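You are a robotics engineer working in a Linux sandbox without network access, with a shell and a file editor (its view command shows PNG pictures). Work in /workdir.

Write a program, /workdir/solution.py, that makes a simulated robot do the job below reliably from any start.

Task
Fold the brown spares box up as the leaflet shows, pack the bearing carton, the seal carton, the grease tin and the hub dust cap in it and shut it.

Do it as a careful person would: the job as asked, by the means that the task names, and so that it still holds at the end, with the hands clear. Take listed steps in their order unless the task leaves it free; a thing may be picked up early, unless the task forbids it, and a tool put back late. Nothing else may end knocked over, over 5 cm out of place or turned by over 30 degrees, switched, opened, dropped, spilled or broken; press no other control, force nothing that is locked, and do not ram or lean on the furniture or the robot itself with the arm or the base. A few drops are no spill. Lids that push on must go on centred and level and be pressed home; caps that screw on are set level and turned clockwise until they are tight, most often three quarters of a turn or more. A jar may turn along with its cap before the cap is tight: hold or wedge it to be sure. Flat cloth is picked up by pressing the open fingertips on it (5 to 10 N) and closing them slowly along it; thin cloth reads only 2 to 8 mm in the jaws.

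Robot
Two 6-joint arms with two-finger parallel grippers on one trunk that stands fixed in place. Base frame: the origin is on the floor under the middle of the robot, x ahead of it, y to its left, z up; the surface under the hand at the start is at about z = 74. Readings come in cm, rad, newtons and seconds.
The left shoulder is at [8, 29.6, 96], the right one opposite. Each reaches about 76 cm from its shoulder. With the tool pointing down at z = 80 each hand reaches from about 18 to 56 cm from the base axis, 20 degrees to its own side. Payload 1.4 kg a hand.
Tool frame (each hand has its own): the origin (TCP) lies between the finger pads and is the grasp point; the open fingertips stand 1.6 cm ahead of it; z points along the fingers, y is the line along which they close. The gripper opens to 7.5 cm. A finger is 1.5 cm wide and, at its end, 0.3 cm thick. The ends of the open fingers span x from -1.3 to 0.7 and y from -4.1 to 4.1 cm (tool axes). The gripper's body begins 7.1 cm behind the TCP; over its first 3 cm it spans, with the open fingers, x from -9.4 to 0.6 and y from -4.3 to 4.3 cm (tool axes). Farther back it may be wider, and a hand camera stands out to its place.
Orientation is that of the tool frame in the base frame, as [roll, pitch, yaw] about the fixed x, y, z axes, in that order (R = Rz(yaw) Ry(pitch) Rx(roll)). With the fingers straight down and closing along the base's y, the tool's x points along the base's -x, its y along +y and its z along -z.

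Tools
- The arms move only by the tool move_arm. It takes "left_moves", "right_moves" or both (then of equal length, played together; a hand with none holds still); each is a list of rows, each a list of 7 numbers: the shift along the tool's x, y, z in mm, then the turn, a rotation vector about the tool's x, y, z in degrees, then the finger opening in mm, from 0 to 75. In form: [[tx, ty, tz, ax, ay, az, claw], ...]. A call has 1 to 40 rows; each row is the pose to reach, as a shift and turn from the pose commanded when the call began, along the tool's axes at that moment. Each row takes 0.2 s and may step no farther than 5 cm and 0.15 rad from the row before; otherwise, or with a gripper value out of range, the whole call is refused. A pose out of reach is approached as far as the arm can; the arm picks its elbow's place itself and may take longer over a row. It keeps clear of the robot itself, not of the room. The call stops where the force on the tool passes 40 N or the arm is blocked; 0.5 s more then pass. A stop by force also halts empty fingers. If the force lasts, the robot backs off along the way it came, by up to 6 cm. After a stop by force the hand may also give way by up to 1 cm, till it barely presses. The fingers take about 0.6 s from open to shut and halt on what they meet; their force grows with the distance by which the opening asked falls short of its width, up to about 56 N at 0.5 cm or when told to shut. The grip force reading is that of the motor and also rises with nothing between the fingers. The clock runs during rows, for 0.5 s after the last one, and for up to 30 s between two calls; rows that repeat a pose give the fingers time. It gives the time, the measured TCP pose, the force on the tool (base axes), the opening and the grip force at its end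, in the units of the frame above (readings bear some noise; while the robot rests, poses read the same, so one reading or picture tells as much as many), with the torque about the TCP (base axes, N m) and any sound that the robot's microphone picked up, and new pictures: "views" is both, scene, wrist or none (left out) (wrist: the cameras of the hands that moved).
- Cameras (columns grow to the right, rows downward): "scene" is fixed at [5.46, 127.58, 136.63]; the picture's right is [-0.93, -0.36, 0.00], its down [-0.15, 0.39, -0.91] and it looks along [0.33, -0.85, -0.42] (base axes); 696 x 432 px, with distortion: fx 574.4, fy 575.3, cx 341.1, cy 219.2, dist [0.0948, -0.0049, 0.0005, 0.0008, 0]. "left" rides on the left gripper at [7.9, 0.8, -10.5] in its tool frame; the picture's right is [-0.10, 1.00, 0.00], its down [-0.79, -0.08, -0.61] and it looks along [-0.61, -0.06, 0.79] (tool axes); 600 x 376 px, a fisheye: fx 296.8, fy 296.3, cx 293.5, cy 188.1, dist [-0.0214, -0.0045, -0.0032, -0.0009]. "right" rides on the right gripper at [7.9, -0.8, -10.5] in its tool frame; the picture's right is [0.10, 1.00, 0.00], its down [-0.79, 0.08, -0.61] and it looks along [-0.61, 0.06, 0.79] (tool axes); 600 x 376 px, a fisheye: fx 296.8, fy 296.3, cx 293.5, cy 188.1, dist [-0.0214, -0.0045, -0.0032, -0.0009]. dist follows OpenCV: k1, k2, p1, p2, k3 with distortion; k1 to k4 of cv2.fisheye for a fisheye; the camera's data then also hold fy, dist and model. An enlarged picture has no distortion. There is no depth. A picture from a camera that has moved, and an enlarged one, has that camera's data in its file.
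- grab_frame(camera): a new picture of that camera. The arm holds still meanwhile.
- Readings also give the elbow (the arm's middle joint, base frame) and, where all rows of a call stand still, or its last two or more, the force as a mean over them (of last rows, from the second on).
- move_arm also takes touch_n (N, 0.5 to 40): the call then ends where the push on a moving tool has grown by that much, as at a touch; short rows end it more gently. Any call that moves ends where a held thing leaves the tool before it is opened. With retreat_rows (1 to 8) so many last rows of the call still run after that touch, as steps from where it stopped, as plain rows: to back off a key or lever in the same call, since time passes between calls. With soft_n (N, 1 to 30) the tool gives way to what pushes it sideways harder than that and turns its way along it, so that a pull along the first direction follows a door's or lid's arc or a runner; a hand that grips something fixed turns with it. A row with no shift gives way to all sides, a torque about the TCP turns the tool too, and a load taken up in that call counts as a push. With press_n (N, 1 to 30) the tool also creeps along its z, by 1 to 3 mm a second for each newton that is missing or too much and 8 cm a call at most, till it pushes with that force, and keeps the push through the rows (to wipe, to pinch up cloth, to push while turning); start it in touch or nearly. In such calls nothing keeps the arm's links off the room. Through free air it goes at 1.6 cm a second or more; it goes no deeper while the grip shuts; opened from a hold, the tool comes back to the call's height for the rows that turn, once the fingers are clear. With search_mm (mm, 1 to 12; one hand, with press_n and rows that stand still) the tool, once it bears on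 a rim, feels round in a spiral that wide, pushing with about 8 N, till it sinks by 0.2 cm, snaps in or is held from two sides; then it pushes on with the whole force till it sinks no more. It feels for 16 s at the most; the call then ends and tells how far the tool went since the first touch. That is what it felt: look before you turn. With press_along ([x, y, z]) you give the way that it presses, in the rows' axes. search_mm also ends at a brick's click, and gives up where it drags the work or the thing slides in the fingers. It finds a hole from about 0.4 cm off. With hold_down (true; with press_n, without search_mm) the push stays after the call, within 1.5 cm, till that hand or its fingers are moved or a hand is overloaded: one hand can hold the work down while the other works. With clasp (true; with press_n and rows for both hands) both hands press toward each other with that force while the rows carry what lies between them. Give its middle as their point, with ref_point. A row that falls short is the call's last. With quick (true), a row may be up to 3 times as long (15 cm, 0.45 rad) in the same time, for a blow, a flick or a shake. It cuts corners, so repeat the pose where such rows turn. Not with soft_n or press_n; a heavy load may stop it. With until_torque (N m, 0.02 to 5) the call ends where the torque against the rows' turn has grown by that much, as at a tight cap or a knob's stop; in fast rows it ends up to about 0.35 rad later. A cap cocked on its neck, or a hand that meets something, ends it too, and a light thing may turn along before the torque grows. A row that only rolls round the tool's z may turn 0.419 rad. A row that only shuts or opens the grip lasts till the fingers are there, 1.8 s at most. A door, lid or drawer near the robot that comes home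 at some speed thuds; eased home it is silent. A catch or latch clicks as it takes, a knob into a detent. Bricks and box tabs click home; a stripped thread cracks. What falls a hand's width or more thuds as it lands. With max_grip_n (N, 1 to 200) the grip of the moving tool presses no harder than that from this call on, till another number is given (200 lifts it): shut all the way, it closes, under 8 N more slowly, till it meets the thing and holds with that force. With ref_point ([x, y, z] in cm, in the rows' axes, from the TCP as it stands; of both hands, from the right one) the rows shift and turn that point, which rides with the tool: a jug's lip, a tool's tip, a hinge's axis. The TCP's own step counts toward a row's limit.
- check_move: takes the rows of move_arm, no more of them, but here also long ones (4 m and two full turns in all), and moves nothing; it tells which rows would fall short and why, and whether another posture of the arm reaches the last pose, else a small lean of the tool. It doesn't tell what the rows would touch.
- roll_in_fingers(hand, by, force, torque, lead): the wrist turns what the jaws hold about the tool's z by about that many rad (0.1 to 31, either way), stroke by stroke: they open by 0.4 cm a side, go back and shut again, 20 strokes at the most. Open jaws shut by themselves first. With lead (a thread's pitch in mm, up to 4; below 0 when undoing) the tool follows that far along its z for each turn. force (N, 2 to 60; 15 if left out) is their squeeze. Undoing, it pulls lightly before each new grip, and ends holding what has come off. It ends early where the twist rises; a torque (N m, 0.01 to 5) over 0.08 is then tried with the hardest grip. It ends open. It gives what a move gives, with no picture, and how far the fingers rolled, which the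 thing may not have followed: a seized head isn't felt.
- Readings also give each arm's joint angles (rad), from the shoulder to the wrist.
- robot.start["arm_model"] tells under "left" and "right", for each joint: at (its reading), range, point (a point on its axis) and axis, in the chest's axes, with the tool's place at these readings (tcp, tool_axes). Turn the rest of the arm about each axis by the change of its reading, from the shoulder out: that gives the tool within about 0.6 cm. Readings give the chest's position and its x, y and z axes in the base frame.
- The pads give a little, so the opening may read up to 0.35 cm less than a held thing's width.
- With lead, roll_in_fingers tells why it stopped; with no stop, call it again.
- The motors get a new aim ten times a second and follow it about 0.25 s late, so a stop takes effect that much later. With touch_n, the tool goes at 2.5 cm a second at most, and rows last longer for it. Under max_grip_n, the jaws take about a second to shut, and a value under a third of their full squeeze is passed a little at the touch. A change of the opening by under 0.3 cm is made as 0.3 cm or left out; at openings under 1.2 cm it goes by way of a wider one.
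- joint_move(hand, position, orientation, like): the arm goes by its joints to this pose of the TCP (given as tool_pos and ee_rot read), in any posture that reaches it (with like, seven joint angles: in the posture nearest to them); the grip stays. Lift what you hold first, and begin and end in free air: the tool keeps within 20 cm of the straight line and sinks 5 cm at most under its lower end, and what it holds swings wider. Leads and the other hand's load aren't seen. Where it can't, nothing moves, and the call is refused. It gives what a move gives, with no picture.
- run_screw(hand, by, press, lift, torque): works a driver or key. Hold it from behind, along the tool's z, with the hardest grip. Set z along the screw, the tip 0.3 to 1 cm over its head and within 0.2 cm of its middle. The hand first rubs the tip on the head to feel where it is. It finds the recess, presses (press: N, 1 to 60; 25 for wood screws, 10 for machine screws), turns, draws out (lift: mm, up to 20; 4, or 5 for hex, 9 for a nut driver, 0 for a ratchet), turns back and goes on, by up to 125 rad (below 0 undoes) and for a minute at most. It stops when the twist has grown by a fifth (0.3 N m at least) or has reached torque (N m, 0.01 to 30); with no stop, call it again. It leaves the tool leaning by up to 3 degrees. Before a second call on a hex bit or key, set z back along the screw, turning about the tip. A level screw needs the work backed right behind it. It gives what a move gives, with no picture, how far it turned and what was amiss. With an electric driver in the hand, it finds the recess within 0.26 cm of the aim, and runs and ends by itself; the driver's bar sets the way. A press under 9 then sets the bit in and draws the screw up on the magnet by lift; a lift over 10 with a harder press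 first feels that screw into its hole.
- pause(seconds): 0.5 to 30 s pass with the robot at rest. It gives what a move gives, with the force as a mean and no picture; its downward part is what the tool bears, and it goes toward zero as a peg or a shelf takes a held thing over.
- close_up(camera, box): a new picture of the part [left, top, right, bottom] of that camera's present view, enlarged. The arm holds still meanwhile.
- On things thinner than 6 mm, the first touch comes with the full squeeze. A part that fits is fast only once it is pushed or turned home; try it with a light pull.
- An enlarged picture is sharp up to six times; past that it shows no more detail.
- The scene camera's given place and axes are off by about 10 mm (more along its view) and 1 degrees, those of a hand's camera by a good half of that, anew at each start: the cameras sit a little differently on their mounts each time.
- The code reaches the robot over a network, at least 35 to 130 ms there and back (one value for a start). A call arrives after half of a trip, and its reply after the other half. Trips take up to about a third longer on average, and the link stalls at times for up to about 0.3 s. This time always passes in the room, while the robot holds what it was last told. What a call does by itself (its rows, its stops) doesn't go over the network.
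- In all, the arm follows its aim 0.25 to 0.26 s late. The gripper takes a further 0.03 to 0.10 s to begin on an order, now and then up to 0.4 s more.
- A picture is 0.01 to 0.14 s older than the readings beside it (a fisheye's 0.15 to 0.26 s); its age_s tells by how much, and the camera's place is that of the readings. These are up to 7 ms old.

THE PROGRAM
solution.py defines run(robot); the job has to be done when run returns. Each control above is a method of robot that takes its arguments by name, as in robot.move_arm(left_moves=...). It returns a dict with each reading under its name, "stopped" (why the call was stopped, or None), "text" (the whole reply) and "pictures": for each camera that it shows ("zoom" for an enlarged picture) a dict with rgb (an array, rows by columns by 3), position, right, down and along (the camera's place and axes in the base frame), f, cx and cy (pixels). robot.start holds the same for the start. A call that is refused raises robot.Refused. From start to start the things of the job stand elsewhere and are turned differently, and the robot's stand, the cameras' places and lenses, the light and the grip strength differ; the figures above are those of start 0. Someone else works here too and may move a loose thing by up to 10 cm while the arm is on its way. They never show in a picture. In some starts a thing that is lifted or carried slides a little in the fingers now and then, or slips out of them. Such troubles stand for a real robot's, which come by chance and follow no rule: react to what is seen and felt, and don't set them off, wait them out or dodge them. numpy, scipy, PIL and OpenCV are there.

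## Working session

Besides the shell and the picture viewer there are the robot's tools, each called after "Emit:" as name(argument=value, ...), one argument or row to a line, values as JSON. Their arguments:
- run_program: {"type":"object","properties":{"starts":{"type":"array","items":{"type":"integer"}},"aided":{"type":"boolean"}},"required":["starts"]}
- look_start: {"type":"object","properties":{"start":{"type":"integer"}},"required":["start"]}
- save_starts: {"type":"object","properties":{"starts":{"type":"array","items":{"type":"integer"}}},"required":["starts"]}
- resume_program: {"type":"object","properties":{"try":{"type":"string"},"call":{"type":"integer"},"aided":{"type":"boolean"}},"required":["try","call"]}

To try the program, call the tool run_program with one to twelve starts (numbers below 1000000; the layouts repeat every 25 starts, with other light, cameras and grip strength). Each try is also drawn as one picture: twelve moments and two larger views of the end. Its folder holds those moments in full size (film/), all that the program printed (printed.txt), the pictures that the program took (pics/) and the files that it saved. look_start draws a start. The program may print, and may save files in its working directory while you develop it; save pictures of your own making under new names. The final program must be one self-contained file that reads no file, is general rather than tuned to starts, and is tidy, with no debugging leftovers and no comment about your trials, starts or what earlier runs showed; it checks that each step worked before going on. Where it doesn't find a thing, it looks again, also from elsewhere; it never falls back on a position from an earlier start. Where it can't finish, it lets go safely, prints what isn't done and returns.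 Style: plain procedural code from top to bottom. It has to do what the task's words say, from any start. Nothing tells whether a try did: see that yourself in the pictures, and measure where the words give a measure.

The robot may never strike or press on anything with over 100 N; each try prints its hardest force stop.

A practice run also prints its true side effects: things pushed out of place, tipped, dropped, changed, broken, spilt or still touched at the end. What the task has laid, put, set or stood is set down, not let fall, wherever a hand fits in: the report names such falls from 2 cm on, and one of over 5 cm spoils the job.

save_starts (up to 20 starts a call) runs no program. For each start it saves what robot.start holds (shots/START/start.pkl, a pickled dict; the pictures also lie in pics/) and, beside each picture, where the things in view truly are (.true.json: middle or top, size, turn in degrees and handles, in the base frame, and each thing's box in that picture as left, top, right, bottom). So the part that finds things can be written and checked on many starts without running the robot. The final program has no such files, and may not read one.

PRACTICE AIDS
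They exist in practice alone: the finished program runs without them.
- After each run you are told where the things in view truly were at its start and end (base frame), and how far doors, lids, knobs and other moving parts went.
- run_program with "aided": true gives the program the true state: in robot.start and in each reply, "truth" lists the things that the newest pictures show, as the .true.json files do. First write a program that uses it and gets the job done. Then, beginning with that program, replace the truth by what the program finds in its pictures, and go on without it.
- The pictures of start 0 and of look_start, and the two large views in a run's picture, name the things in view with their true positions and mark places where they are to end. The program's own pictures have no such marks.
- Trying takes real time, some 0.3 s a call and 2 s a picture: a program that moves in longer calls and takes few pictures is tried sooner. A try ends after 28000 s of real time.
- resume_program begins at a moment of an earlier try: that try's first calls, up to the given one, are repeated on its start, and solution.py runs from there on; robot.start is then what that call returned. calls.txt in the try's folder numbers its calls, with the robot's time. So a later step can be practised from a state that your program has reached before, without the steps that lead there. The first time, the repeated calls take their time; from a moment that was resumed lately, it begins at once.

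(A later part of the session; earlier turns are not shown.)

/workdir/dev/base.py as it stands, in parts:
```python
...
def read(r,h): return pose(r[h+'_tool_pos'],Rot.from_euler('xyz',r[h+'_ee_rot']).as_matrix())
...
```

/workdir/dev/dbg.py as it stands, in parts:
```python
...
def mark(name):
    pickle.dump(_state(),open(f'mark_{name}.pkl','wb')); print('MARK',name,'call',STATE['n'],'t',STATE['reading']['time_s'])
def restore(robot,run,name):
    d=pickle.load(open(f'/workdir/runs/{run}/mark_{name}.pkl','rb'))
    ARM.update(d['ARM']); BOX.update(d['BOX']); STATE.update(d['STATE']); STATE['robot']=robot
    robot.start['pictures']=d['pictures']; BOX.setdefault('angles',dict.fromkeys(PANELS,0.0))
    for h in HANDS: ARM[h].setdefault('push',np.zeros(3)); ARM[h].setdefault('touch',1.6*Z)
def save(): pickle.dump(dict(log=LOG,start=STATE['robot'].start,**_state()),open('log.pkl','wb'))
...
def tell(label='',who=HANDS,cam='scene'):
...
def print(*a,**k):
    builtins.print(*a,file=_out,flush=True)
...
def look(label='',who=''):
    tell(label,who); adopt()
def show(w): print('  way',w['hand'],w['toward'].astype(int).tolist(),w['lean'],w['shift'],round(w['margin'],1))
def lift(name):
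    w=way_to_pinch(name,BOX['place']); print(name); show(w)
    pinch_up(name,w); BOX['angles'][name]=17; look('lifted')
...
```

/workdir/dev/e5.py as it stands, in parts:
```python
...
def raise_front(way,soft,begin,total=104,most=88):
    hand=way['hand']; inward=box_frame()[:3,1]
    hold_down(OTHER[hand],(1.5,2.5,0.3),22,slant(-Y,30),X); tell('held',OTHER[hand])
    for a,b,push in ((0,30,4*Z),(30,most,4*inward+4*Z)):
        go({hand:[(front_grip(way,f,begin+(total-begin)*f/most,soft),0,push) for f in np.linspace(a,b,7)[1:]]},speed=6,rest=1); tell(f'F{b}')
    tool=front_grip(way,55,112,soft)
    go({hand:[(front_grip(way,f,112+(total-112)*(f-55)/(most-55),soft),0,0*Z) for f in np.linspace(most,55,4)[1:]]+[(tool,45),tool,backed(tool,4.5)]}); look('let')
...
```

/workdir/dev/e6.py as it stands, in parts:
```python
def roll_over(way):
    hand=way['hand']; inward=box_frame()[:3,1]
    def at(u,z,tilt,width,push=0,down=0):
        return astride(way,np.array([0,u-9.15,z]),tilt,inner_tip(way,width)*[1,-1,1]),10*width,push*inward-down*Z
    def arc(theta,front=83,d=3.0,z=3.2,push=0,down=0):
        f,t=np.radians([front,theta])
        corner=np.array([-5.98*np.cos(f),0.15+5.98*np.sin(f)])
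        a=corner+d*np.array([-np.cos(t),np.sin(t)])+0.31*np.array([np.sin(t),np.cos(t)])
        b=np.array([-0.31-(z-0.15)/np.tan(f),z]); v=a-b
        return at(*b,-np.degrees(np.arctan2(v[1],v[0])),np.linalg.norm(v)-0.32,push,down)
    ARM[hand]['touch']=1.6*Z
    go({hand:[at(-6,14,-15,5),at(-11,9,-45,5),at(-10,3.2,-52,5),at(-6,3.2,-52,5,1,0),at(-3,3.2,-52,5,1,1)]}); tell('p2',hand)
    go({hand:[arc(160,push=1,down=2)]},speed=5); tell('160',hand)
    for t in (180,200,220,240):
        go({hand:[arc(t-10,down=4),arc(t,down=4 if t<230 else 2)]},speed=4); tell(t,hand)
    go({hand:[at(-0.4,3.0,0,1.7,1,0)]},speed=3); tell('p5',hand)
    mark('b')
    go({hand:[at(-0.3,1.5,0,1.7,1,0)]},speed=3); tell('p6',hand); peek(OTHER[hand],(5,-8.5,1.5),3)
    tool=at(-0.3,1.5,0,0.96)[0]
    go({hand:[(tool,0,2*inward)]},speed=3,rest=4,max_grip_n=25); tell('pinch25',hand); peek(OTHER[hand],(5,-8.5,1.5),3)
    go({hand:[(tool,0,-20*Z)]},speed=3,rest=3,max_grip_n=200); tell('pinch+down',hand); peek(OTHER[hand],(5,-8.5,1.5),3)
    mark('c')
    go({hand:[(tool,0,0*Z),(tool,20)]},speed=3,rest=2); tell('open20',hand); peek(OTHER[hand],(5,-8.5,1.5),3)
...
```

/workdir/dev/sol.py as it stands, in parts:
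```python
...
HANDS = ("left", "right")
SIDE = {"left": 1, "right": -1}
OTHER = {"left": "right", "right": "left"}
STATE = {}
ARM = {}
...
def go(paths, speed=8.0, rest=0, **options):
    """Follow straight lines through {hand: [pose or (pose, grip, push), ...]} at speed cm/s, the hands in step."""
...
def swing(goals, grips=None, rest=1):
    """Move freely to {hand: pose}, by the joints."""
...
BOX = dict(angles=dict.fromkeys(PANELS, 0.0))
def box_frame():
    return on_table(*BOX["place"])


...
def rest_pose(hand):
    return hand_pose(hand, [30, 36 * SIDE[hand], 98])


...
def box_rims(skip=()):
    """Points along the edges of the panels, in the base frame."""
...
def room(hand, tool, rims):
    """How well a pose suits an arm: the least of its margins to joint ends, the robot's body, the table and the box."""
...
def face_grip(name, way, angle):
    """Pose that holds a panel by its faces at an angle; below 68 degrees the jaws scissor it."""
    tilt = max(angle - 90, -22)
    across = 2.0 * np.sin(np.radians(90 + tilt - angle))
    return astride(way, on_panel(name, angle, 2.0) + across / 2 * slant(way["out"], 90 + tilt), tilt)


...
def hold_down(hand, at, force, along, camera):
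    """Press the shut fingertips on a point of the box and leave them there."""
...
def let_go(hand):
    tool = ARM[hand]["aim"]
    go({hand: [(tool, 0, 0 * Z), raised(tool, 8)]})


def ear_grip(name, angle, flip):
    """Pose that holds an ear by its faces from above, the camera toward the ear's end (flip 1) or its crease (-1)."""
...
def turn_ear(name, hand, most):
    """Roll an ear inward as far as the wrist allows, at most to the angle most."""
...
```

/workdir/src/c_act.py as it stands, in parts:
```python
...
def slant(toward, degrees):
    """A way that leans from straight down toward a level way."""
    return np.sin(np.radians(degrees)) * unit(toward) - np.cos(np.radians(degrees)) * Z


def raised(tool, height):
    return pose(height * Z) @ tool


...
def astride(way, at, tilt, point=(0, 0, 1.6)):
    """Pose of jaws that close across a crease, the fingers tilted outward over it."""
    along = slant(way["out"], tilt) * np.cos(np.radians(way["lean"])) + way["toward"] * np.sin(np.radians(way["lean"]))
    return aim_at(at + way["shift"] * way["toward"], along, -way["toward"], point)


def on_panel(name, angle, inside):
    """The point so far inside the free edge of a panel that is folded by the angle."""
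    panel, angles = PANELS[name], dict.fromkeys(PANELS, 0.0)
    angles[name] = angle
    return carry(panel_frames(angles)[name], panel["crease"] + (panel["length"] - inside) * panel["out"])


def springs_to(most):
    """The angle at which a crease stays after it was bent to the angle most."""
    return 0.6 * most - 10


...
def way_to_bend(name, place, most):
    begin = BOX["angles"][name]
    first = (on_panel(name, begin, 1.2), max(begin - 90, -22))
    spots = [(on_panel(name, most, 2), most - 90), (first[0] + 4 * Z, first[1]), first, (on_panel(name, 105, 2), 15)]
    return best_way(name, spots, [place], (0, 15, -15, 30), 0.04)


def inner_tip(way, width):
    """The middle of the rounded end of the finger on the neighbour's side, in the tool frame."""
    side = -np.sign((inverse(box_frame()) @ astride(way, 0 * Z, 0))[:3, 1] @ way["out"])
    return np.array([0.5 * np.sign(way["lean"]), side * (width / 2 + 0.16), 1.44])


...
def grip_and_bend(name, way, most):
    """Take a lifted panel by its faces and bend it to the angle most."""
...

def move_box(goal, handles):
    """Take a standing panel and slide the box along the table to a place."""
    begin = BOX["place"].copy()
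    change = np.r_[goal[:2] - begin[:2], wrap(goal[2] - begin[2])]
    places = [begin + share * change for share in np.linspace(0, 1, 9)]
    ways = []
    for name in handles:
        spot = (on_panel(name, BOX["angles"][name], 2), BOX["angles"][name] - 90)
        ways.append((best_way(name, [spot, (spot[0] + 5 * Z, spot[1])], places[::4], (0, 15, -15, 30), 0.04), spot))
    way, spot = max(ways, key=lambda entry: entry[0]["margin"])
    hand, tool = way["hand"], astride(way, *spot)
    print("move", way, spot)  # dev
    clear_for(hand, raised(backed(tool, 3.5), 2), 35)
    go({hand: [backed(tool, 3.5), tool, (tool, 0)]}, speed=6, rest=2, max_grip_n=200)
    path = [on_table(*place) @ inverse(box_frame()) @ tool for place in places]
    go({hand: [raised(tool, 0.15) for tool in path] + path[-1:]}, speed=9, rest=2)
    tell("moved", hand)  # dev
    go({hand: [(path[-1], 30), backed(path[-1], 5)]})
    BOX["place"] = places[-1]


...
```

Emit:
resume_program(
  try="040_start8",
  call=217,
  aided=true,
)

```text
start 8: the program ran to its end; ended at 477 s after 26 calls; force stops 1, the hardest at 40 N; side effects: kit box is still touched; kit box inner is still touched; kit box left back ear is still touched; picture: runs/041_start8/film.png
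truly, at the start (base frame, cm): brown spares box middle [44.7, 5.0, 74.1], turned 176.0 degrees; bearing carton middle [57.9, 33.8, 75.0], turned -130.0 degrees; brown spares box inside top [44.7, 4.8, 74.3], turned 176.0 degrees; seal carton middle [35.3, 32.0, 74.9], turned -110.0 degrees; grease tin middle [41.4, -41.4, 75.1], turned 3.0 degrees; hub dust cap middle [50.4, -45.9, 75.1], turned -155.0 degrees; brown spares box right back ear middle [32.5, -5.9, 74.1], turned to 0.0 degrees (shut 90.0, open 0.0); brown spares box right lid wing middle [32.7, -17.7, 74.1], turned to 0.0 degrees (shut 90.0, open 0.0); brown spares box back wall middle [43.8, -6.8, 74.1], turned to -0.0 degrees (shut 90.0, open 0.0); brown spares box lid middle [43.0, -18.1, 74.1], turned to 0.0 degrees (shut 90.0, open 0.0); brown spares box right side middle [33.4, 5.8, 74.1], turned to 0.0 degrees (shut 90.0, open 0.0); brown spares box lid flap middle [42.2, -28.9, 74.1], turned to 0.0 degrees (shut 90.0, open 0.0); brown spares box left lid wing middle [53.2, -19.2, 74.1], turned to 0.0 degrees (shut 90.0, open 0.0); brown spares box left back ear middle [55.1, -7.6, 74.1], turned to 0.0 degrees (shut 90.0, open 0.0); brown spares box right front ear middle [34.3, 17.5, 74.1], turned to -0.0 degrees (shut 90.0, open 0.0); brown spares box left side middle [56.0, 4.1, 74.1], turned to 0.0 degrees (shut 90.0, open 0.0)
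truly, at the end (base frame, cm): brown spares box middle [36.3, 5.6, 74.1], turned 172.0 degrees; bearing carton middle [57.9, 33.8, 75.0], turned -130.0 degrees; brown spares box inside top [36.2, 5.4, 74.3], turned 172.0 degrees; seal carton middle [35.3, 32.0, 74.9], turned -110.0 degrees; grease tin middle [41.4, -41.4, 75.1], turned 3.0 degrees; hub dust cap middle [50.4, -45.9, 75.1], turned -155.0 degrees; brown spares box inner wall middle [37.2, 12.9, 80.1], turned to 91.0 degrees (shut 90.0, open 0.0); brown spares box wall top middle [37.6, 15.5, 79.7], turned to 8.2 degrees (shut 90.0, open 0.0); brown spares box front wall middle [37.5, 15.1, 76.8], turned to 80.4 degrees (shut 90.0, open 0.0); brown spares box right back ear middle [28.8, -2.9, 77.3], turned to 79.6 degrees (shut 90.0, open 0.0); brown spares box right front ear middle [31.2, 15.3, 77.3], turned to 87.2 degrees (shut 90.0, open 0.0); brown spares box right side middle [27.2, 6.8, 76.8], turned to 79.0 degrees (shut 90.0, open 0.0); brown spares box left front ear middle [43.4, 13.6, 77.1], turned to 88.1 degrees (shut 90.0, open 0.0); brown spares box back wall middle [34.7, -6.1, 74.2], turned to 0.1 degrees (shut 90.0, open 0.0); brown spares box left back ear middle [41.0, -4.7, 77.1], turned to 74.8 degrees (shut 90.0, open 0.0); brown spares box left side middle [45.1, 4.4, 76.8], turned to 84.2 degrees (shut 90.0, open 0.0)
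truly, parts that move: brown spares box right back ear turns from 90 (shut) to 0 (open) degrees: 0 at the start, 0 to 79.7 on the way, 79.6 at the end; brown spares box right lid wing turns from 90 (shut) to 0 (open) degrees: 0 at the start, 0 to 0.1 on the way, 0.1 at the end; brown spares box back wall turns from 90 (shut) to 0 (open) degrees: -0 at the start, -0 to 0.2 on the way, 0.1 at the end; brown spares box lid turns from 90 (shut) to 0 (open) degrees: 0 at the start, 0 to 0.1 on the way, 0.1 at the end; brown spares box right side turns from 90 (shut) to 0 (open) degrees: 0 at the start, 0 to 79 on the way, 79 at the end; brown spares box lid flap turns from 90 (shut) to 0 (open) degrees: 0 at the start, 0 to 0.1 on the way, 0.1 at the end; brown spares box left lid wing turns from 90 (shut) to 0 (open) degrees: 0 at the start, 0 to 0.1 on the way, 0.1 at the end; brown spares box left back ear turns from 90 (shut) to 0 (open) degrees: 0 at the start, 0 to 75.6 on the way, 74.8 at the end
```

```bash
cd /workdir; dev/o | sed 's/ [RL]Be=[0-9]*//g'; dev/zc 4 212 250 14 0 -6 4
```

```text
/workdir/runs/041_start8
[219] p2: box 36.2,5.6,172 top=4 inn=75 F=77 RFe=85 LFe=88 R=74 L=84 | l tip(0.72 -10.24 5.06) rot(0 -1 -0) F(-1 2 -1) o4.91 g0
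[221] 160: box 36.2,5.6,172 top=5 inn=77 F=90 RFe=102 LFe=90 R=74 L=84 | l tip(0.51 -8.14 4.91) rot(1 -1 0) F(-0 2 -3) o4.25 g1
[223] 180: box 36.2,5.6,172 top=5 inn=78 F=91 RFe=103 LFe=96 R=75 L=84 | l tip(0.47 -8.28 5.18) rot(2 -1 0) F(-0 3 -10) o3.47 g2
[225] 200: box 36.2,5.6,172 top=6 inn=79 F=92 RFe=106 R=76 LFe=116 L=84 | l tip(0.42 -8.18 5.49) rot(3 -1 1) F(0 3 -13) o2.72 g2
[227] 220: box 36.2,5.6,172 top=6 inn=81 F=92 RFe=106 R=77 LFe=117 L=84 | l tip(0.37 -8.31 5.78) rot(3 -1 1) F(-0 2 -14) o1.92 g4
[229] 240: box 36.3,5.6,172 top=7 inn=82 F=92 RFe=106 R=78 LFe=108 L=84 | l tip(0.32 -8.75 6.02) rot(2 -1 0) F(0 1 -18) o0.87 g1
[231] p5: box 36.3,5.6,172 top=8 inn=82 F=92 RFe=107 R=78 LFe=113 L=84 | l tip(0.34 -8.96 6.13) rot(0 -1 0) F(-0 2 -17) o1.72 g0
MARK b call 231 t 467.0
[233] p6: box 36.3,5.6,172 top=9 inn=82 F=92 RFe=108 R=79 LFe=117 L=84 | l tip(0.32 -8.97 6.02) rot(-0 -1 0) F(-0 3 -28) o1.72 g0
[236] pinch25: box 36.3,5.6,172 top=9 inn=82 F=92 RFe=100 R=78 LFe=105 L=84 | l tip(0.22 -8.55 6.12) rot(1 -0 0) F(-1 2 -24) o0.0 g39
a move was cut short: stopped in row 8 (left hand): the force on the tool passed its limit at 40 N (the readings are from after the stop); the commanded pose is now the measured one
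[239] pinch+down: box 36.3,5.6,172 top=6 inn=82 F=90 RFe=90 R=78 LFe=90 L=84 | l tip(0.23 -8.65 6.26) rot(0 0 0) F(0 0 0) o0.03 g1
MARK c call 240 t 472.8
[242] open20: box 36.3,5.6,172 inn=91 top=8 F=80 RFe=87 R=79 LFe=88 L=84 | l tip(0.38 -8.66 5.80) rot(1 -1 0) F(-0 1 -27) o2.01 g0
11 (741, 1320, 3)
```

```bash
cd /workdir; grep -l -i "flat" runs/*/out.txt; for r in 036 037 038; do echo == $r; cut -c1-190 runs/${r}_*/out.txt | grep -E "R=1[0-9][0-9]|L=1[0-9][0-9]|bent|flat"; done; grep -n "def press_flat" -A22 dev/c_act_old.txt | cut -c1-170
```

```text
runs/031_start8/out.txt
runs/037_start8/out.txt
== 036
== 037
[68] most: box 45.8,4.4,177 R=112 | l tip(5.80 -3.55 4.11) rot(1 3 1) F(1 -0 -6) o0.2 g50
[70] bent: box 45.8,4.4,177 R=57 |
[75] flat: box 47.1,4.1,175 R=125 | l tip(4.11 -4.18 0.97) rot(-1 0 -2) F(-2 -1 -16) o3.26 g2
[107] most: box 40.0,-7.6,139 L=114 R=66 | r tip(-6.67 -0.06 3.92) rot(-0 -1 1) F(-2 -1 -6) o0.2 g50
[109] bent: box 40.2,-7.6,138 L=58 R=65 |
[114] flat: box 38.6,-6.4,140 L=133 R=65 | r tip(-3.93 0.33 0.67) rot(1 2 -1) F(1 0 -19) o2.3 g4
== 038
[129] most: box 42.1,-3.0,134 R=142 RFe=-11 L=69 RBe=-11 | r tip(5.67 -4.15 2.18) rot(-1 2 0) F(-1 1 -3) o0.24 g50
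[131] bent: box 41.9,-2.8,134 R=77 L=69 |
[138] most: box 41.7,-2.6,134 L=145 LBe=-16 LFe=-16 R=76 | r tip(-5.59 -0.08 1.79) rot(-1 -1 -0) F(1 -1 -3) o0.36 g50
[140] bent: box 42.2,-2.7,133 L=79 LBe=-6 LFe=-6 R=76 |
160:def press_flat(name, way, most):
161-    """With one fingertip on the neighbour, draw a standing panel over with the other finger and press it down."""
162-    hand, out = way["hand"], way["out"]
163-    crease, length = PANELS[name]["crease"], PANELS[name]["length"]
164-    inside = length + 0.6
165-
166-    def at(height, tilt, width, inside=inside):
167-        return astride(way, crease - (inside + 0.16) * out + (height + 0.01) * Z, tilt, inner_tip(way, width))
168-
169-    def jaws(angle):
170-        along, back = np.array([np.cos(np.radians(angle)), np.sin(np.radians(angle))]), np.array([inside + 0.16, -0.31])
171-        normal = along[::-1] * [1, -1]
172-        edge, touch = back + length * along + 0.15 * normal, back + (length - 1.4) * along + 0.31 * normal
173-        tilt = min(np.degrees(np.arctan2(touch[1], touch[0])), 0.9 * (angle - 80))
174-        closing = np.array([np.cos(np.radians(tilt)), np.sin(np.radians(tilt))])
175-        width = min(max(edge @ closing - 0.16, touch @ closing - 0.32), 7.5)
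176-        return at(0.3, tilt, width), 10 * width
177-
178-    start = min(inside, 6.6 - length * np.cos(np.radians(fold_angle(name))))
179-    clear_for(hand, at(length + 2.5, 0, 7.5, start), 75)
180-    ARM[hand]["touch"] = inner_tip(way, 0.5)
181-    go({hand: [at(length - 2, 0, 7.5, start), at(1.5, 0, 7.5), at(0.3, 2, 7.5), (at(0.3, 2, 7.5), 75, -18 * Z)]}, speed=5)
182-    tell("down", hand)  # dev
```

```bash
cd /workdir
cat dev/e4.py; cut -c1-150 runs/038_start8/out.txt | grep -v "^\[1[0-9][0-9]\] t[0-9]" | head -40
```

```text
import sys; sys.path.insert(0,'/workdir/dev')
import coll
def run(robot):
    restore(robot,'012_start8','cal')
    S=globals(); rng=np.random.default_rng(1); data=[]
    def rnd(h,near):
        while True:
            tip=[rng.uniform(14,32),rng.uniform(-15,40)*SIDE[h],rng.uniform(74,86)] if near else [rng.uniform(25,55),rng.uniform(-8,16)*SIDE[h],rng.uniform(74,88)]
            T=hand_pose(h,tip,rng.uniform(-15,55),rng.uniform(-45,45),rng.uniform(-110,110))
            if slack(joint_angles(h,T))>0.1 and np.linalg.norm(T[:2,3]-[6,30*SIDE[h]])>14: return T
    for k in range(420):
        near=k%3==0
        while True:
            goal={h:rnd(h,near) for h in HANDS}
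            if near: goal[HANDS[k%2]]=ARM[HANDS[k%2]]['command']
            q0={h:joint_angles(h,ARM[h]['command']) for h in HANDS}; q1={h:joint_angles(h,goal[h]) for h in HANDS}
            c={h:coll.capsules(S,h,q1[h],7.5) for h in HANDS}
            d=min(coll.platform(c[h]).min() for h in HANDS) if near else coll.arm_arm(c['left'],c['right']).min()
            if d<-1: break
        shares=np.r_[np.linspace(0.1,0.5,5),np.linspace(0.5,1,36)[1:]]
        qs={h:[q0[h]+s*(q1[h]-q0[h]) for s in shares] for h in HANDS}
        moves={}
        for h in HANDS:
            sh=[inverse(ARM[h]['command'])@chain(h,q)[0] for q in qs[h]]
            moves[h+'_moves']=[[*map(float,10*s[:3,3]),*map(float,np.degrees(turn_vector(s[:3,:3]))),75.] for s in sh]
        try: r=robot.check_move(**moves)
        except robot.Refused as e: print('refused',e); continue
        data.append((qs,r['text']))
        if k<4: print(r['text'][:1500])
    pickle.dump(data,open('data.pkl','wb'))
move {'hand': 'right', 'out': array([-1.,  0.,  0.]), 'toward': array([ 0., -1.,  0.]), 'lean': 15, 'shift': 0, 'margin': 5.4} (array([-9.79488765,  0
[120] moved: box 41.9,-2.9,134 L=70 R=65 | r tip(-10.10 -3.69 3.26) rot(0 -0 0) F(0 -0 -2) o0.2 g50
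[122] S: box 41.9,-2.9,134 L=70 R=65 |
right side
  way right [0, -1, 0] 15 4 5.0
[126] closed: box 41.9,-3.0,134 R=67 L=70 | r tip(10.03 -3.90 3.16) rot(0 0 0) F(-1 -1 -5) o0.26 g22
[129] most: box 42.1,-3.0,134 R=142 RFe=-11 L=69 RBe=-11 | r tip(5.67 -4.15 2.18) rot(-1 2 0) F(-1 1 -3) o0.24 g50
[131] bent: box 41.9,-2.8,134 R=77 L=69 |
left side
  way right [0, -1, 0] 15 0 3.5
[135] closed: box 41.8,-2.7,134 L=69 R=77 | r tip(-9.78 -0.01 3.35) rot(-0 0 -0) F(1 -1 -6) o0.26 g21
[138] most: box 41.7,-2.6,134 L=145 LBe=-16 LFe=-16 R=76 | r tip(-5.59 -0.08 1.79) rot(-1 -1 -0) F(1 -1 -3) o0.36 g50
[140] bent: box 42.2,-2.7,133 L=79 LBe=-6 LFe=-6 R=76 |
wall top
  way left [-1, 0, 0] 20 0 4.0
[155] lifted: box 42.2,-2.6,133 inn=14 LFe=-6 L=79 R=76 |
MARK a call 155 t 301.1
move {'hand': 'right', 'out': array([-1.,  0.,  0.]), 'toward': array([ 0., -1.,  0.]), 'lean': 30, 'shift': -4, 'margin': 4.4} (array([-9.25703946,  
[160] moved: box 37.1,5.0,174 L=80 LBe=-6 LFe=-6 R=76 | r tip(-0.91 -4.29 3.46) rot(-1 0 -0) F(1 -0 -0) o0.2 g50
[162] E: box 37.1,5.0,174 LBe=-6 L=79 LFe=-6 R=76 |
  ear right back ear left 1 0
  ear right back ear left -1 152
[170] most: box 37.0,5.0,175 RBe=151 R=87 L=79 LBe=-6 | l tip(7.03 5.62 3.62) rot(0 0 -0) F(-0 0 -1) o0.2 g50
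[172] right back ear: box 37.0,5.0,175 RBe=80 R=77 LBe=-6 L=79 |
  ear right front ear left 1 50
  ear right front ear left -1 152
[176] most: box 36.9,5.0,175 RFe=152 R=87 inn=14 RBe=80 L=79 LFe=-6 | l tip(6.98 -5.46 3.59) rot(-0 0 0) F(-1 0 -0) o0.2 g50
[178] right front ear: box 36.9,5.0,175 RFe=80 R=77 inn=14 LFe=-6 |
  ear left front ear left 1 152
  ear left front ear left -1 15
[182] most: box 36.7,5.1,175 LFe=140 L=86 RFe=80 inn=14 | l tip(-6.70 -6.63 3.71) rot(-0 0 -8) F(-2 2 -1) o0.27 g50
[184] left front ear: box 36.6,5.1,175 LFe=75 L=80 inn=14 RFe=80 |
  ear left back ear right 1 152
  ear left back ear right -1 -6
[193] most: box 36.3,5.1,172 LBe=141 inn=14 RFe=80 LFe=75 L=85 RBe=80 R=77 | r tip(-6.49 6.64 3.75) rot(-0 -1 6) F(-2 -2 -1) o0.26 g50
[195] left back ear: box 36.3,5.1,172 inn=14 LBe=76 RFe=80 LFe=75 L=79 R=77 RBe=80 |
[198] rest: box 36.3,5.1,172 inn=14 RFe=80 LFe=75 R=77 |
MARK c call 198 t 420.4
```

```bash
cd /workdir; python3 - <<'EOF'
import re
s=open('src/c_act.py').read()
new='''def press_flat(name, way, begin):
    """From a face grip at a wide angle, stand the hand up on its outer finger and press the panel nearly flat."""
    hand, inward = way["hand"], -box_frame()[:3, :3] @ way["out"]

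    def at(angle, inside, tilt, width, press, push=0):
        above = 0.31 * slant(way["out"], angle)
        return (astride(way, on_panel(name, angle, inside) + above, tilt, inner_tip(way, width) * [1, -1, 1]),
                10 * width, push * inward - press * Z)

    ARM[hand]["touch"] = inner_tip(way, 2.6) * [1, -1, 1]
    first = at(begin, 1.84, begin - 90, 0.3, 10, 2)
    go({hand: [(first[0], 0, first[2]), first, at(148, 1.7, 35, 1.4, 11, 2), at(150, 1.5, 8, 2.6, 12, 2)]}, speed=7)
    tell("up", hand)  # dev
    for press in (14, 20, 25):
        go({hand: [at(165, 1.5, 5, 2.6, press)]}, speed=3, rest=1)
        tell(press, hand)  # dev
    last = at(150, 1.5, 5, 2.6, 8)
    go({hand: [last]}, speed=6)
    go({hand: [(raised(last[0], 6), 26, 0 * Z)]}, speed=15)
    ARM[hand]["touch"] = 1.6 * Z
    BOX["angles"][name] = springs_to(165)


def move_box('''
s=s.replace('def move_box(',new)
open('src/c_act.py','w').write(s)
EOF
cat dev/e2.py; cat > dev/e7.py <<'EOF'
def flat(name):
    w=way_to_bend(name,BOX['place'],146); print(name); show(w)
    grip_and_bend(name,w,146); press_flat(name,w,146); look('bent')
def run(robot):
    restore(robot,'037_start8','b'); STATE['strict']=False
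    try:
        move_box(np.array([43,-3,134.]),['right side','left side']); look('S')
        mark('s')
        flat('right side'); flat('left side')
        mark('a')
    except Failed as e: print('FAILED',e)
    finally: save()
EOF
dev/dry dev/e7.py
```

```text
def run(robot):
    restore(robot,'037_start8','b'); STATE['strict']=False
    try:
        move_box(np.array([43,-3,134]),['right side','left side']); look('S')
        bend('right side',146); bend('left side',152)
        lift('wall top')
        mark('a')
        move_box(np.array([38,4,175]),['right side','left side']); look('E')
        for hand,at,ears in (('left',(0,29,0.3),('right back ear','right front ear','left front ear')),('right',(0,-11,0.3),('left back ear',))):
            swing({hand:rest_pose(hand)})
            hold_down(OTHER[hand],at,10,slant(-np.sign(at[1])*Y,20))
            for name in ears:
                turn_ear(name,hand,152); look(name)
            let_go(OTHER[hand])
        swing({h:rest_pose(h) for h in HANDS}); look('rest')
        mark('c')
    except Failed as e: print('FAILED',e)
    finally: save()
move {'hand': 'right', 'out': array([-1.,  0.,  0.]), 'toward': array([ 0., -1.,  0.]), 'lean': 15, 'shift': 0, 'margin': 5.4} (array([-9.79488765,  0.        ,  3.24503348]), -20.299999999999997)
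right side
  way right [0, -1, 0] 15 4 5.0
left side
  way right [0, -1, 0] 15 0 5.4
dry end t 281
```

Emit:
resume_program(
  try="037_start8",
  call=116,
  aided=true,
)

```text
start 8: the program ran to its end; ended at 289 s after 42 calls; force stops 0; side effects: none; picture: runs/042_start8/film.png
truly, at the start (base frame, cm): brown spares box middle [44.7, 5.0, 74.1], turned 176.0 degrees; bearing carton middle [57.9, 33.8, 75.0], turned -130.0 degrees; brown spares box inside top [44.7, 4.8, 74.3], turned 176.0 degrees; seal carton middle [35.3, 32.0, 74.9], turned -110.0 degrees; grease tin middle [41.4, -41.4, 75.1], turned 3.0 degrees; hub dust cap middle [50.4, -45.9, 75.1], turned -155.0 degrees; brown spares box right back ear middle [32.5, -5.9, 74.1], turned to 0.0 degrees (shut 90.0, open 0.0); brown spares box right lid wing middle [32.7, -17.7, 74.1], turned to 0.0 degrees (shut 90.0, open 0.0); brown spares box back wall middle [43.8, -6.8, 74.1], turned to -0.0 degrees (shut 90.0, open 0.0); brown spares box lid middle [43.0, -18.1, 74.1], turned to 0.0 degrees (shut 90.0, open 0.0); brown spares box right side middle [33.4, 5.8, 74.1], turned to 0.0 degrees (shut 90.0, open 0.0); brown spares box lid flap middle [42.2, -28.9, 74.1], turned to 0.0 degrees (shut 90.0, open 0.0); brown spares box left lid wing middle [53.2, -19.2, 74.1], turned to 0.0 degrees (shut 90.0, open 0.0); brown spares box left back ear middle [55.1, -7.6, 74.1], turned to 0.0 degrees (shut 90.0, open 0.0); brown spares box right front ear middle [34.3, 17.5, 74.1], turned to -0.0 degrees (shut 90.0, open 0.0); brown spares box left side middle [56.0, 4.1, 74.1], turned to 0.0 degrees (shut 90.0, open 0.0)
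truly, at the end (base frame, cm): brown spares box middle [40.7, -4.0, 74.2], turned 132.0 degrees; bearing carton middle [57.9, 33.8, 75.0], turned -130.0 degrees; brown spares box inside top [40.5, -4.1, 74.3], turned 132.0 degrees; seal carton middle [35.3, 32.0, 74.9], turned -110.0 degrees; grease tin middle [41.4, -41.4, 75.1], turned 3.0 degrees; hub dust cap middle [50.4, -45.9, 75.1], turned -155.0 degrees; brown spares box left side middle [46.8, -10.8, 76.8], turned to 79.1 degrees (shut 90.0, open 0.0); brown spares box left front ear middle [55.6, -2.9, 76.7], turned to -1.2 degrees (shut 90.0, open 0.0); brown spares box left back ear middle [38.2, -18.8, 76.7], turned to -1.9 degrees (shut 90.0, open 0.0); brown spares box front wall middle [49.4, 3.9, 74.2], turned to 0.0 degrees (shut 90.0, open 0.0); brown spares box back wall middle [31.9, -11.9, 74.1], turned to -0.0 degrees (shut 90.0, open 0.0); brown spares box wall top middle [51.7, 5.9, 74.2], turned to 0.0 degrees (shut 90.0, open 0.0); brown spares box right side middle [34.5, 2.8, 76.8], turned to 78.3 degrees (shut 90.0, open 0.0); brown spares box inner wall middle [53.8, 7.9, 74.2], turned to -0.0 degrees (shut 90.0, open 0.0); brown spares box right front ear middle [43.2, 10.7, 76.7], turned to -1.1 degrees (shut 90.0, open 0.0); brown spares box right back ear middle [25.7, -5.0, 76.7], turned to -1.4 degrees (shut 90.0, open 0.0)
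truly, parts that move: brown spares box right back ear turns from 90 (shut) to 0 (open) degrees: 0 at the start, -10.6 to 0 on the way, -1.4 at the end; brown spares box right lid wing turns from 90 (shut) to 0 (open) degrees: 0 at the start, 0 to 0 on the way, 0 at the end; brown spares box back wall turns from 90 (shut) to 0 (open) degrees: -0 at the start, -0.6 to 0.1 on the way, -0 at the end; brown spares box lid turns from 90 (shut) to 0 (open) degrees: 0 at the start, 0 to 0 on the way, 0 at the end; brown spares box right side turns from 90 (shut) to 0 (open) degrees: 0 at the start, 0 to 142.3 on the way, 78.3 at the end; brown spares box lid flap turns from 90 (shut) to 0 (open) degrees: 0 at the start, 0 to 0 on the way, 0 at the end; brown spares box left lid wing turns from 90 (shut) to 0 (open) degrees: 0 at the start, 0 to 0.1 on the way, 0.1 at the end; brown spares box left back ear turns from 90 (shut) to 0 (open) degrees: 0 at the start, -11.5 to 0 on the way, -1.9 at the end
```

```bash
cd /workdir; dev/o | tail -n +4
```

```text
[122] S: box 41.9,-2.9,134 L=70 R=65 |
MARK s call 122 t 240.5
right side
  way right [0, -1, 0] 15 4 5.0
[126] closed: box 42.0,-3.1,134 R=67 L=70 | r tip(9.99 -4.07 3.37) rot(-0 0 0) F(-1 -1 -6) o0.26 g22
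[129] most: box 42.1,-3.1,134 R=142 RFe=-10 L=70 RBe=-11 | r tip(5.36 -4.16 2.33) rot(-1 2 0) F(-0 -0 -4) o0.24 g50
[131] up: box 42.1,-3.0,134 R=137 RFe=-4 RBe=-4 L=70 | r tip(7.30 -3.60 1.71) rot(1 -3 1) F(-4 -0 -12) o2.45 g3
[133] 14: box 42.1,-3.1,134 R=137 RFe=-4 RBe=-4 L=70 | r tip(7.51 -3.55 1.36) rot(1 -4 2) F(-2 -1 -19) o2.48 g4
[135] 20: box 42.3,-3.3,134 R=122 L=69 | r tip(7.89 -3.58 0.78) rot(1 -4 2) F(-3 0 -21) o2.52 g6
[137] 25: box 42.3,-3.3,134 R=118 L=69 | r tip(7.90 -3.41 0.62) rot(1 -4 2) F(-3 1 -25) o2.52 g6
[140] bent: box 43.7,-6.0,131 R=79 L=69 |
left side
  way right [0, -1, 0] 15 0 5.4
[144] closed: box 43.5,-5.9,131 L=69 R=79 | r tip(-9.65 -0.04 3.25) rot(-0 0 -0) F(1 -0 -5) o0.26 g21
[147] most: box 43.4,-5.8,131 L=143 LBe=-12 LFe=-11 R=79 | r tip(-5.62 -0.03 1.86) rot(-0 -2 0) F(0 -1 -3) o0.24 g50
[149] up: box 43.3,-5.5,131 L=135 LBe=-2 LFe=-2 R=79 | r tip(-6.88 0.47 1.59) rot(1 2 -1) F(4 1 -11) o2.75 g3
[151] 14: box 43.1,-5.3,132 L=104 LBe=-2 R=78 | r tip(-7.78 0.50 0.93) rot(0 4 -2) F(4 -0 -13) o2.57 g4
[153] 20: box 43.1,-5.3,132 L=103 LBe=-2 R=78 | r tip(-7.76 0.56 0.85) rot(1 4 -2) F(4 0 -18) o2.58 g5
[155] 25: box 43.1,-5.3,132 L=103 LBe=-2 R=78 | r tip(-7.74 0.62 0.77) rot(1 4 -2) F(3 0 -23) o2.58 g5
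[158] bent: box 40.7,-4.0,132 L=79 LBe=-2 R=78 |
MARK a call 158 t 288.9
```

```bash
cd /workdir; python3 - <<'EOF'
s=open('src/c_act.py').read()
a=s.index('    first = at(begin, 1.84'); b=s.index('    last = at(150')
s=s[:a]+'''    first = at(begin, 1.84, begin - 90, 0.3, 15, 6)
    go({hand: [(first[0], 0, first[2])]}, speed=7)
    tell("load", hand)  # dev
    go({hand: [first, at(150, 1.7, 38, 1.3, 17, 6.5)]}, speed=7)
    tell("half", hand)  # dev
    go({hand: [at(155, 1.5, 10, 2.6, 18, 6)]}, speed=7)
    tell("up", hand)  # dev
    for press in (22, 26):
        go({hand: [at(165, 1.5, 8, 2.6, press, 4)]}, speed=3, rest=1)
        tell(press, hand)  # dev
'''+s[b:]
s=s.replace("last = at(150, 1.5, 5, 2.6, 8)","last = at(150, 1.5, 8, 2.6, 12, 3.5)")
open('src/c_act.py','w').write(s)
EOF
cat > dev/e7.py <<'EOF'
def flat(name,most):
    w=way_to_bend(name,BOX['place'],most); print(name); show(w)
    grip_and_bend(name,w,most); press_flat(name,w,most); look('bent')
def run(robot):
    restore(robot,'042_start8','s'); STATE['strict']=False
    try:
        flat('right side',150); flat('left side',150)
        mark('a')
    except Failed as e: print('FAILED',e)
    finally: save()
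EOF
dev/dry dev/e7.py
```

```text
right side
  way right [0, -1, 0] 15 4 4.7
left side
  way right [0, -1, 0] 15 0 4.2
dry end t 283
```

Emit:
resume_program(
  try="042_start8",
  call=122,
  aided=true,
)

```text
start 8: the program ran to its end; ended at 289 s after 40 calls; force stops 0; side effects: none; picture: runs/043_start8/film.png
truly, at the start (base frame, cm): brown spares box middle [44.7, 5.0, 74.1], turned 176.0 degrees; bearing carton middle [57.9, 33.8, 75.0], turned -130.0 degrees; brown spares box inside top [44.7, 4.8, 74.3], turned 176.0 degrees; seal carton middle [35.3, 32.0, 74.9], turned -110.0 degrees; grease tin middle [41.4, -41.4, 75.1], turned 3.0 degrees; hub dust cap middle [50.4, -45.9, 75.1], turned -155.0 degrees; brown spares box right back ear middle [32.5, -5.9, 74.1], turned to 0.0 degrees (shut 90.0, open 0.0); brown spares box right lid wing middle [32.7, -17.7, 74.1], turned to 0.0 degrees (shut 90.0, open 0.0); brown spares box back wall middle [43.8, -6.8, 74.1], turned to -0.0 degrees (shut 90.0, open 0.0); brown spares box lid middle [43.0, -18.1, 74.1], turned to 0.0 degrees (shut 90.0, open 0.0); brown spares box right side middle [33.4, 5.8, 74.1], turned to 0.0 degrees (shut 90.0, open 0.0); brown spares box lid flap middle [42.2, -28.9, 74.1], turned to 0.0 degrees (shut 90.0, open 0.0); brown spares box left lid wing middle [53.2, -19.2, 74.1], turned to 0.0 degrees (shut 90.0, open 0.0); brown spares box left back ear middle [55.1, -7.6, 74.1], turned to 0.0 degrees (shut 90.0, open 0.0); brown spares box right front ear middle [34.3, 17.5, 74.1], turned to -0.0 degrees (shut 90.0, open 0.0); brown spares box left side middle [56.0, 4.1, 74.1], turned to 0.0 degrees (shut 90.0, open 0.0)
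truly, at the end (base frame, cm): brown spares box middle [40.5, -3.0, 74.2], turned 133.0 degrees; bearing carton middle [57.9, 33.8, 75.0], turned -130.0 degrees; brown spares box inside top [40.4, -3.2, 74.3], turned 133.0 degrees; seal carton middle [35.3, 32.0, 74.9], turned -110.0 degrees; grease tin middle [41.4, -41.4, 75.1], turned 3.0 degrees; hub dust cap middle [50.4, -45.9, 75.1], turned -155.0 degrees; brown spares box left side middle [46.5, -9.5, 76.8], turned to 87.5 degrees (shut 90.0, open 0.0); brown spares box left front ear middle [55.4, -2.0, 76.8], turned to -12.7 degrees (shut 90.0, open 0.0); brown spares box left back ear middle [38.3, -17.9, 76.8], turned to -13.0 degrees (shut 90.0, open 0.0); brown spares box front wall middle [49.1, 5.0, 74.2], turned to 0.1 degrees (shut 90.0, open 0.0); brown spares box back wall middle [31.8, -11.1, 74.2], turned to -0.0 degrees (shut 90.0, open 0.0); brown spares box right side middle [34.5, 3.4, 76.8], turned to 88.0 degrees (shut 90.0, open 0.0); brown spares box wall top middle [51.3, 7.1, 74.2], turned to 0.0 degrees (shut 90.0, open 0.0); brown spares box inner wall middle [53.5, 9.1, 74.2], turned to -0.0 degrees (shut 90.0, open 0.0); brown spares box right front ear middle [42.5, 11.9, 76.8], turned to -15.5 degrees (shut 90.0, open 0.0); brown spares box right back ear middle [25.5, -4.0, 76.8], turned to -15.7 degrees (shut 90.0, open 0.0)
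truly, parts that move: brown spares box right back ear turns from 90 (shut) to 0 (open) degrees: 0 at the start, -38.4 to 0 on the way, -15.7 at the end; brown spares box right lid wing turns from 90 (shut) to 0 (open) degrees: 0 at the start, 0 to 0 on the way, 0 at the end; brown spares box back wall turns from 90 (shut) to 0 (open) degrees: -0 at the start, -0.6 to 0.1 on the way, -0 at the end; brown spares box lid turns from 90 (shut) to 0 (open) degrees: 0 at the start, 0 to 0 on the way, 0 at the end; brown spares box right side turns from 90 (shut) to 0 (open) degrees: 0 at the start, 0 to 150.6 on the way, 88 at the end; brown spares box lid flap turns from 90 (shut) to 0 (open) degrees: 0 at the start, 0 to 0 on the way, 0 at the end; brown spares box left lid wing turns from 90 (shut) to 0 (open) degrees: 0 at the start, 0 to 0.1 on the way, 0.1 at the end; brown spares box left back ear turns from 90 (shut) to 0 (open) degrees: 0 at the start, -29.4 to 0 on the way, -13 at the end
```

```bash
cd /workdir; dev/o
```

```text
/workdir/runs/043_start8
right side
  way right [0, -1, 0] 15 4 4.7
[126] closed: box 42.0,-3.1,134 R=67 L=70 | r tip(9.94 -3.92 3.17) rot(0 0 0) F(-1 -1 -6) o0.26 g22
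[129] most: box 42.5,-2.8,133 R=144 RFe=-14 L=69 RBe=-14 | r tip(5.39 -4.59 2.13) rot(-1 3 0) F(-1 1 -3) o0.27 g50
[131] load: box 42.6,-2.8,134 R=147 RFe=-22 L=69 RBe=-22 | r tip(5.74 -4.11 2.91) rot(-0 2 0) F(-5 -0 -13) o0.22 g50
[133] half: box 42.6,-2.8,134 R=148 RFe=-27 L=69 RBe=-27 | r tip(5.85 -4.09 2.35) rot(-1 1 0) F(-4 -1 -19) o1.21 g7
[135] up: box 42.6,-2.8,134 R=148 RFe=-28 L=69 RBe=-28 | r tip(5.58 -4.01 1.90) rot(-0 0 1) F(-6 -0 -18) o2.72 g4
[137] 22: box 42.6,-2.8,134 R=149 RFe=-30 L=69 RBe=-30 | r tip(5.62 -3.87 1.65) rot(-0 -1 1) F(-3 -1 -28) o2.7 g4
[139] 26: box 42.6,-2.8,134 R=151 RFe=-34 L=69 RBe=-35 | r tip(5.59 -3.52 1.05) rot(1 -1 1) F(-3 -0 -30) o2.7 g4
[142] bent: box 43.7,-5.5,130 R=89 RFe=-16 RBe=-16 L=69 |
left side
  way right [0, -1, 0] 15 0 4.3
[146] closed: box 43.6,-5.4,130 L=69 R=88 RBe=-16 RFe=-16 | r tip(-9.66 0.09 2.98) rot(0 -0 0) F(1 -1 -5) o0.26 g21
[149] most: box 43.2,-5.1,131 L=145 LBe=-16 LFe=-16 R=88 RBe=-16 RFe=-16 | r tip(-5.62 0.17 1.56) rot(-0 -2 -0) F(1 -2 -2) o0.27 g50
[151] load: box 43.2,-4.7,131 L=148 LBe=-25 LFe=-25 R=88 RBe=-16 RFe=-16 | r tip(-5.79 0.37 2.42) rot(1 -2 0) F(5 -0 -12) o0.22 g50
[153] half: box 43.2,-4.7,131 L=147 LBe=-28 LFe=-28 R=88 RBe=-16 RFe=-16 | r tip(-5.79 0.34 1.92) rot(0 -1 0) F(5 1 -18) o1.45 g6
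[155] up: box 43.0,-4.4,131 L=147 LBe=-28 LFe=-27 R=88 RBe=-16 RFe=-16 | r tip(-5.43 0.41 1.64) rot(1 -0 -0) F(6 0 -16) o2.58 g4
[157] 22: box 43.0,-4.4,131 L=148 LBe=-28 LFe=-28 R=88 RBe=-16 RFe=-16 | r tip(-5.35 0.41 1.50) rot(1 2 -0) F(4 -1 -27) o2.57 g3
[159] 26: box 43.0,-4.4,131 L=149 LBe=-29 LFe=-29 R=88 RBe=-16 RFe=-16 | r tip(-5.33 0.74 1.14) rot(2 1 -0) F(4 -1 -30) o2.57 g4
[162] bent: box 40.5,-3.0,133 L=88 LFe=-13 LBe=-13 R=88 RFe=-16 RBe=-16 |
MARK a call 162 t 288.7
```

```bash
cd /workdir
python3 - <<'EOF'
a=open('dev/e5.py').read(); b=open('dev/e6.py').read()
s=a[:a.index('def roll_over')]+b[:b.index('def run(')]
s+='''def home_way(hand): return box_frame()[:3,:3].T@(np.array([6,30*SIDE[hand],74])-box_frame()[:3,3])
def run(robot):
    restore(robot,'043_start8','a'); STATE['strict']=False
    try:
        lift('wall top')
        move_box(np.array([38,4,175]),['right side','left side']); look('E')
        for hand,at,ears in (('left',(0,29,0.3),('right back ear','right front ear','left front ear')),('right',(0,-11,0.3),('left back ear',))):
            swing({hand:rest_pose(hand)})
            hold_down(OTHER[hand],at,10,slant(-np.sign(at[1])*Y,20),home_way(OTHER[hand])-at)
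            for name in ears:
                turn_ear(name,hand,152); look(name)
            let_go(OTHER[hand])
        swing({h:rest_pose(h) for h in HANDS}); look('rest')
        mark('e')
        name='inner wall'
        w=dict(hand='left',out=-Y,toward=-X,lean=0,shift=0)
        grip_and_bend(name,w,120)
        go({'left':[(face_grip(name,w,a),0,0*Z) for a in (110,100)]}); look('100')
        raise_front(w,name,100)
        mark('a')
        roll_over(w)
    except Failed as e: print('FAILED',e)
    finally: save()
'''
open('dev/e8.py','w').write(s)
EOF
dev/dry dev/e8.py
```

```text
wall top
  way left [-1, 0, 0] 20 0 4.0
move {'hand': 'right', 'out': array([1., 0., 0.]), 'toward': array([ 0., -1.,  0.]), 'lean': 0, 'shift': -4, 'margin': np.float64(5.480129103442109)} (array([8.76516834, 0.        , 3.44798973]), -2.0)
  ear right back ear left 1 0
  ear right back ear left -1 152
  ! turn_ear:882 run:1045 {'body': (2.59, 'l rail row2/10')}
  ear right front ear left 1 40
  ear right front ear left -1 0
  ear left front ear left 1 152
  ear left front ear left -1 9
  ear left back ear right 1 152
  ear left back ear right -1 -13
dry end t 462
```

```bash
cd /workdir; cat > /tmp/t.py <<'EOF'
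import sys,pickle; sys.path.insert(0,'/workdir/dev')
from sol import *
import sol
d=pickle.load(open('/workdir/runs/043_start8/mark_a.pkl','rb')); ARM.update(d['ARM']); BOX.update(d['BOX'])
for place in [(38,4,175),(39,4,175),(38,4,180),(38,2,185),(40,2,180),(36,2,180)]:
    BOX['place']=np.array(place,float); rims=box_rims(); o=[]
    for name in ('right back ear','right front ear','left front ear','left back ear'):
        best=[]
        for hand in HANDS:
          for flip in (1,-1):
            m=[min(room(hand,ear_grip(name,a,flip),rims),room(hand,raised(ear_grip(name,a,flip),3),rims)) for a in (-16,0,60,120,140)]
            best.append((round(min(m),1),hand[0],flip,int(np.argmin(m))))
        o.append(max(best))
    print(place,*[f'{b[0]}{b[1]}{b[2]}@{b[3]}' for b in o])
EOF
python3 /tmp/t.py
```

```text
(38, 4, 175) 1.4l-1@0 -2.3l-1@0 8.2l1@2 6.4r1@1
(39, 4, 175) 2.4l-1@0 -1.9l-1@0 7.3l1@2 5.4r1@1
(38, 4, 180) 2.9l-1@0 -6.1l-1@0 9.2l1@2 5.0r1@1
(38, 2, 185) 4.4l-1@1 0.8r-1@1 9.4l1@2 4.8r1@1
(40, 2, 180) 4.4l-1@2 -6.5r-1@0 6.6l1@2 3.8r1@1
(36, 2, 180) 0.9l-1@0 -6.5r-1@1 10.0l1@2 8.1r1@1
```

```bash
cd /workdir; sed -i 's/^for place in .*/for place in [(39,5,168),(40,4,170),(41,4,165),(38,0,190),(39,-2,192),(38,-2,188)]:/' /tmp/t.py; python3 /tmp/t.py
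```

```text
(39, 5, 168) 0.4l-1@0 3.8l-1@0 6.2l1@3 6.8r1@0
(40, 4, 170) 1.9l-1@0 1.9l-1@0 5.1l1@2 5.8r1@0
(41, 4, 165) 1.7l-1@0 5.3l-1@0 1.8l1@3 6.2r1@0
(38, 0, 190) -4.2r-1@0 -0.1r-1@0 9.7l1@2 4.6r1@1
(39, -2, 192) -0.7r-1@0 0.4r-1@0 8.6l1@2 4.1r1@1
(38, -2, 188) -3.9r-1@0 0.5r-1@0 8.5l1@2 6.3r1@1
```

```bash
cd /workdir; sed -i 's/np.array(\[38,4,175\])/np.array([40,4.5,168])/' dev/e8.py; dev/dry dev/e8.py
```

```text
wall top
  way left [-1, 0, 0] 20 0 4.0
move {'hand': 'left', 'out': array([1., 0., 0.]), 'toward': array([0., 1., 0.]), 'lean': 0, 'shift': 0, 'margin': 6.0} (array([8.76516834, 0.        , 3.44798973]), -2.0)
  ear right back ear left 1 0
  ear right back ear left -1 152
  ! turn_ear:882 run:1045 {'body': (2.67, 'l rail row2/10')}
  ear right front ear left 1 29
  ear right front ear left -1 152
  ear left front ear left 1 152
  ear left front ear left -1 20
  ear left back ear right 1 152
  ear left back ear right -1 -13
dry end t 469
```

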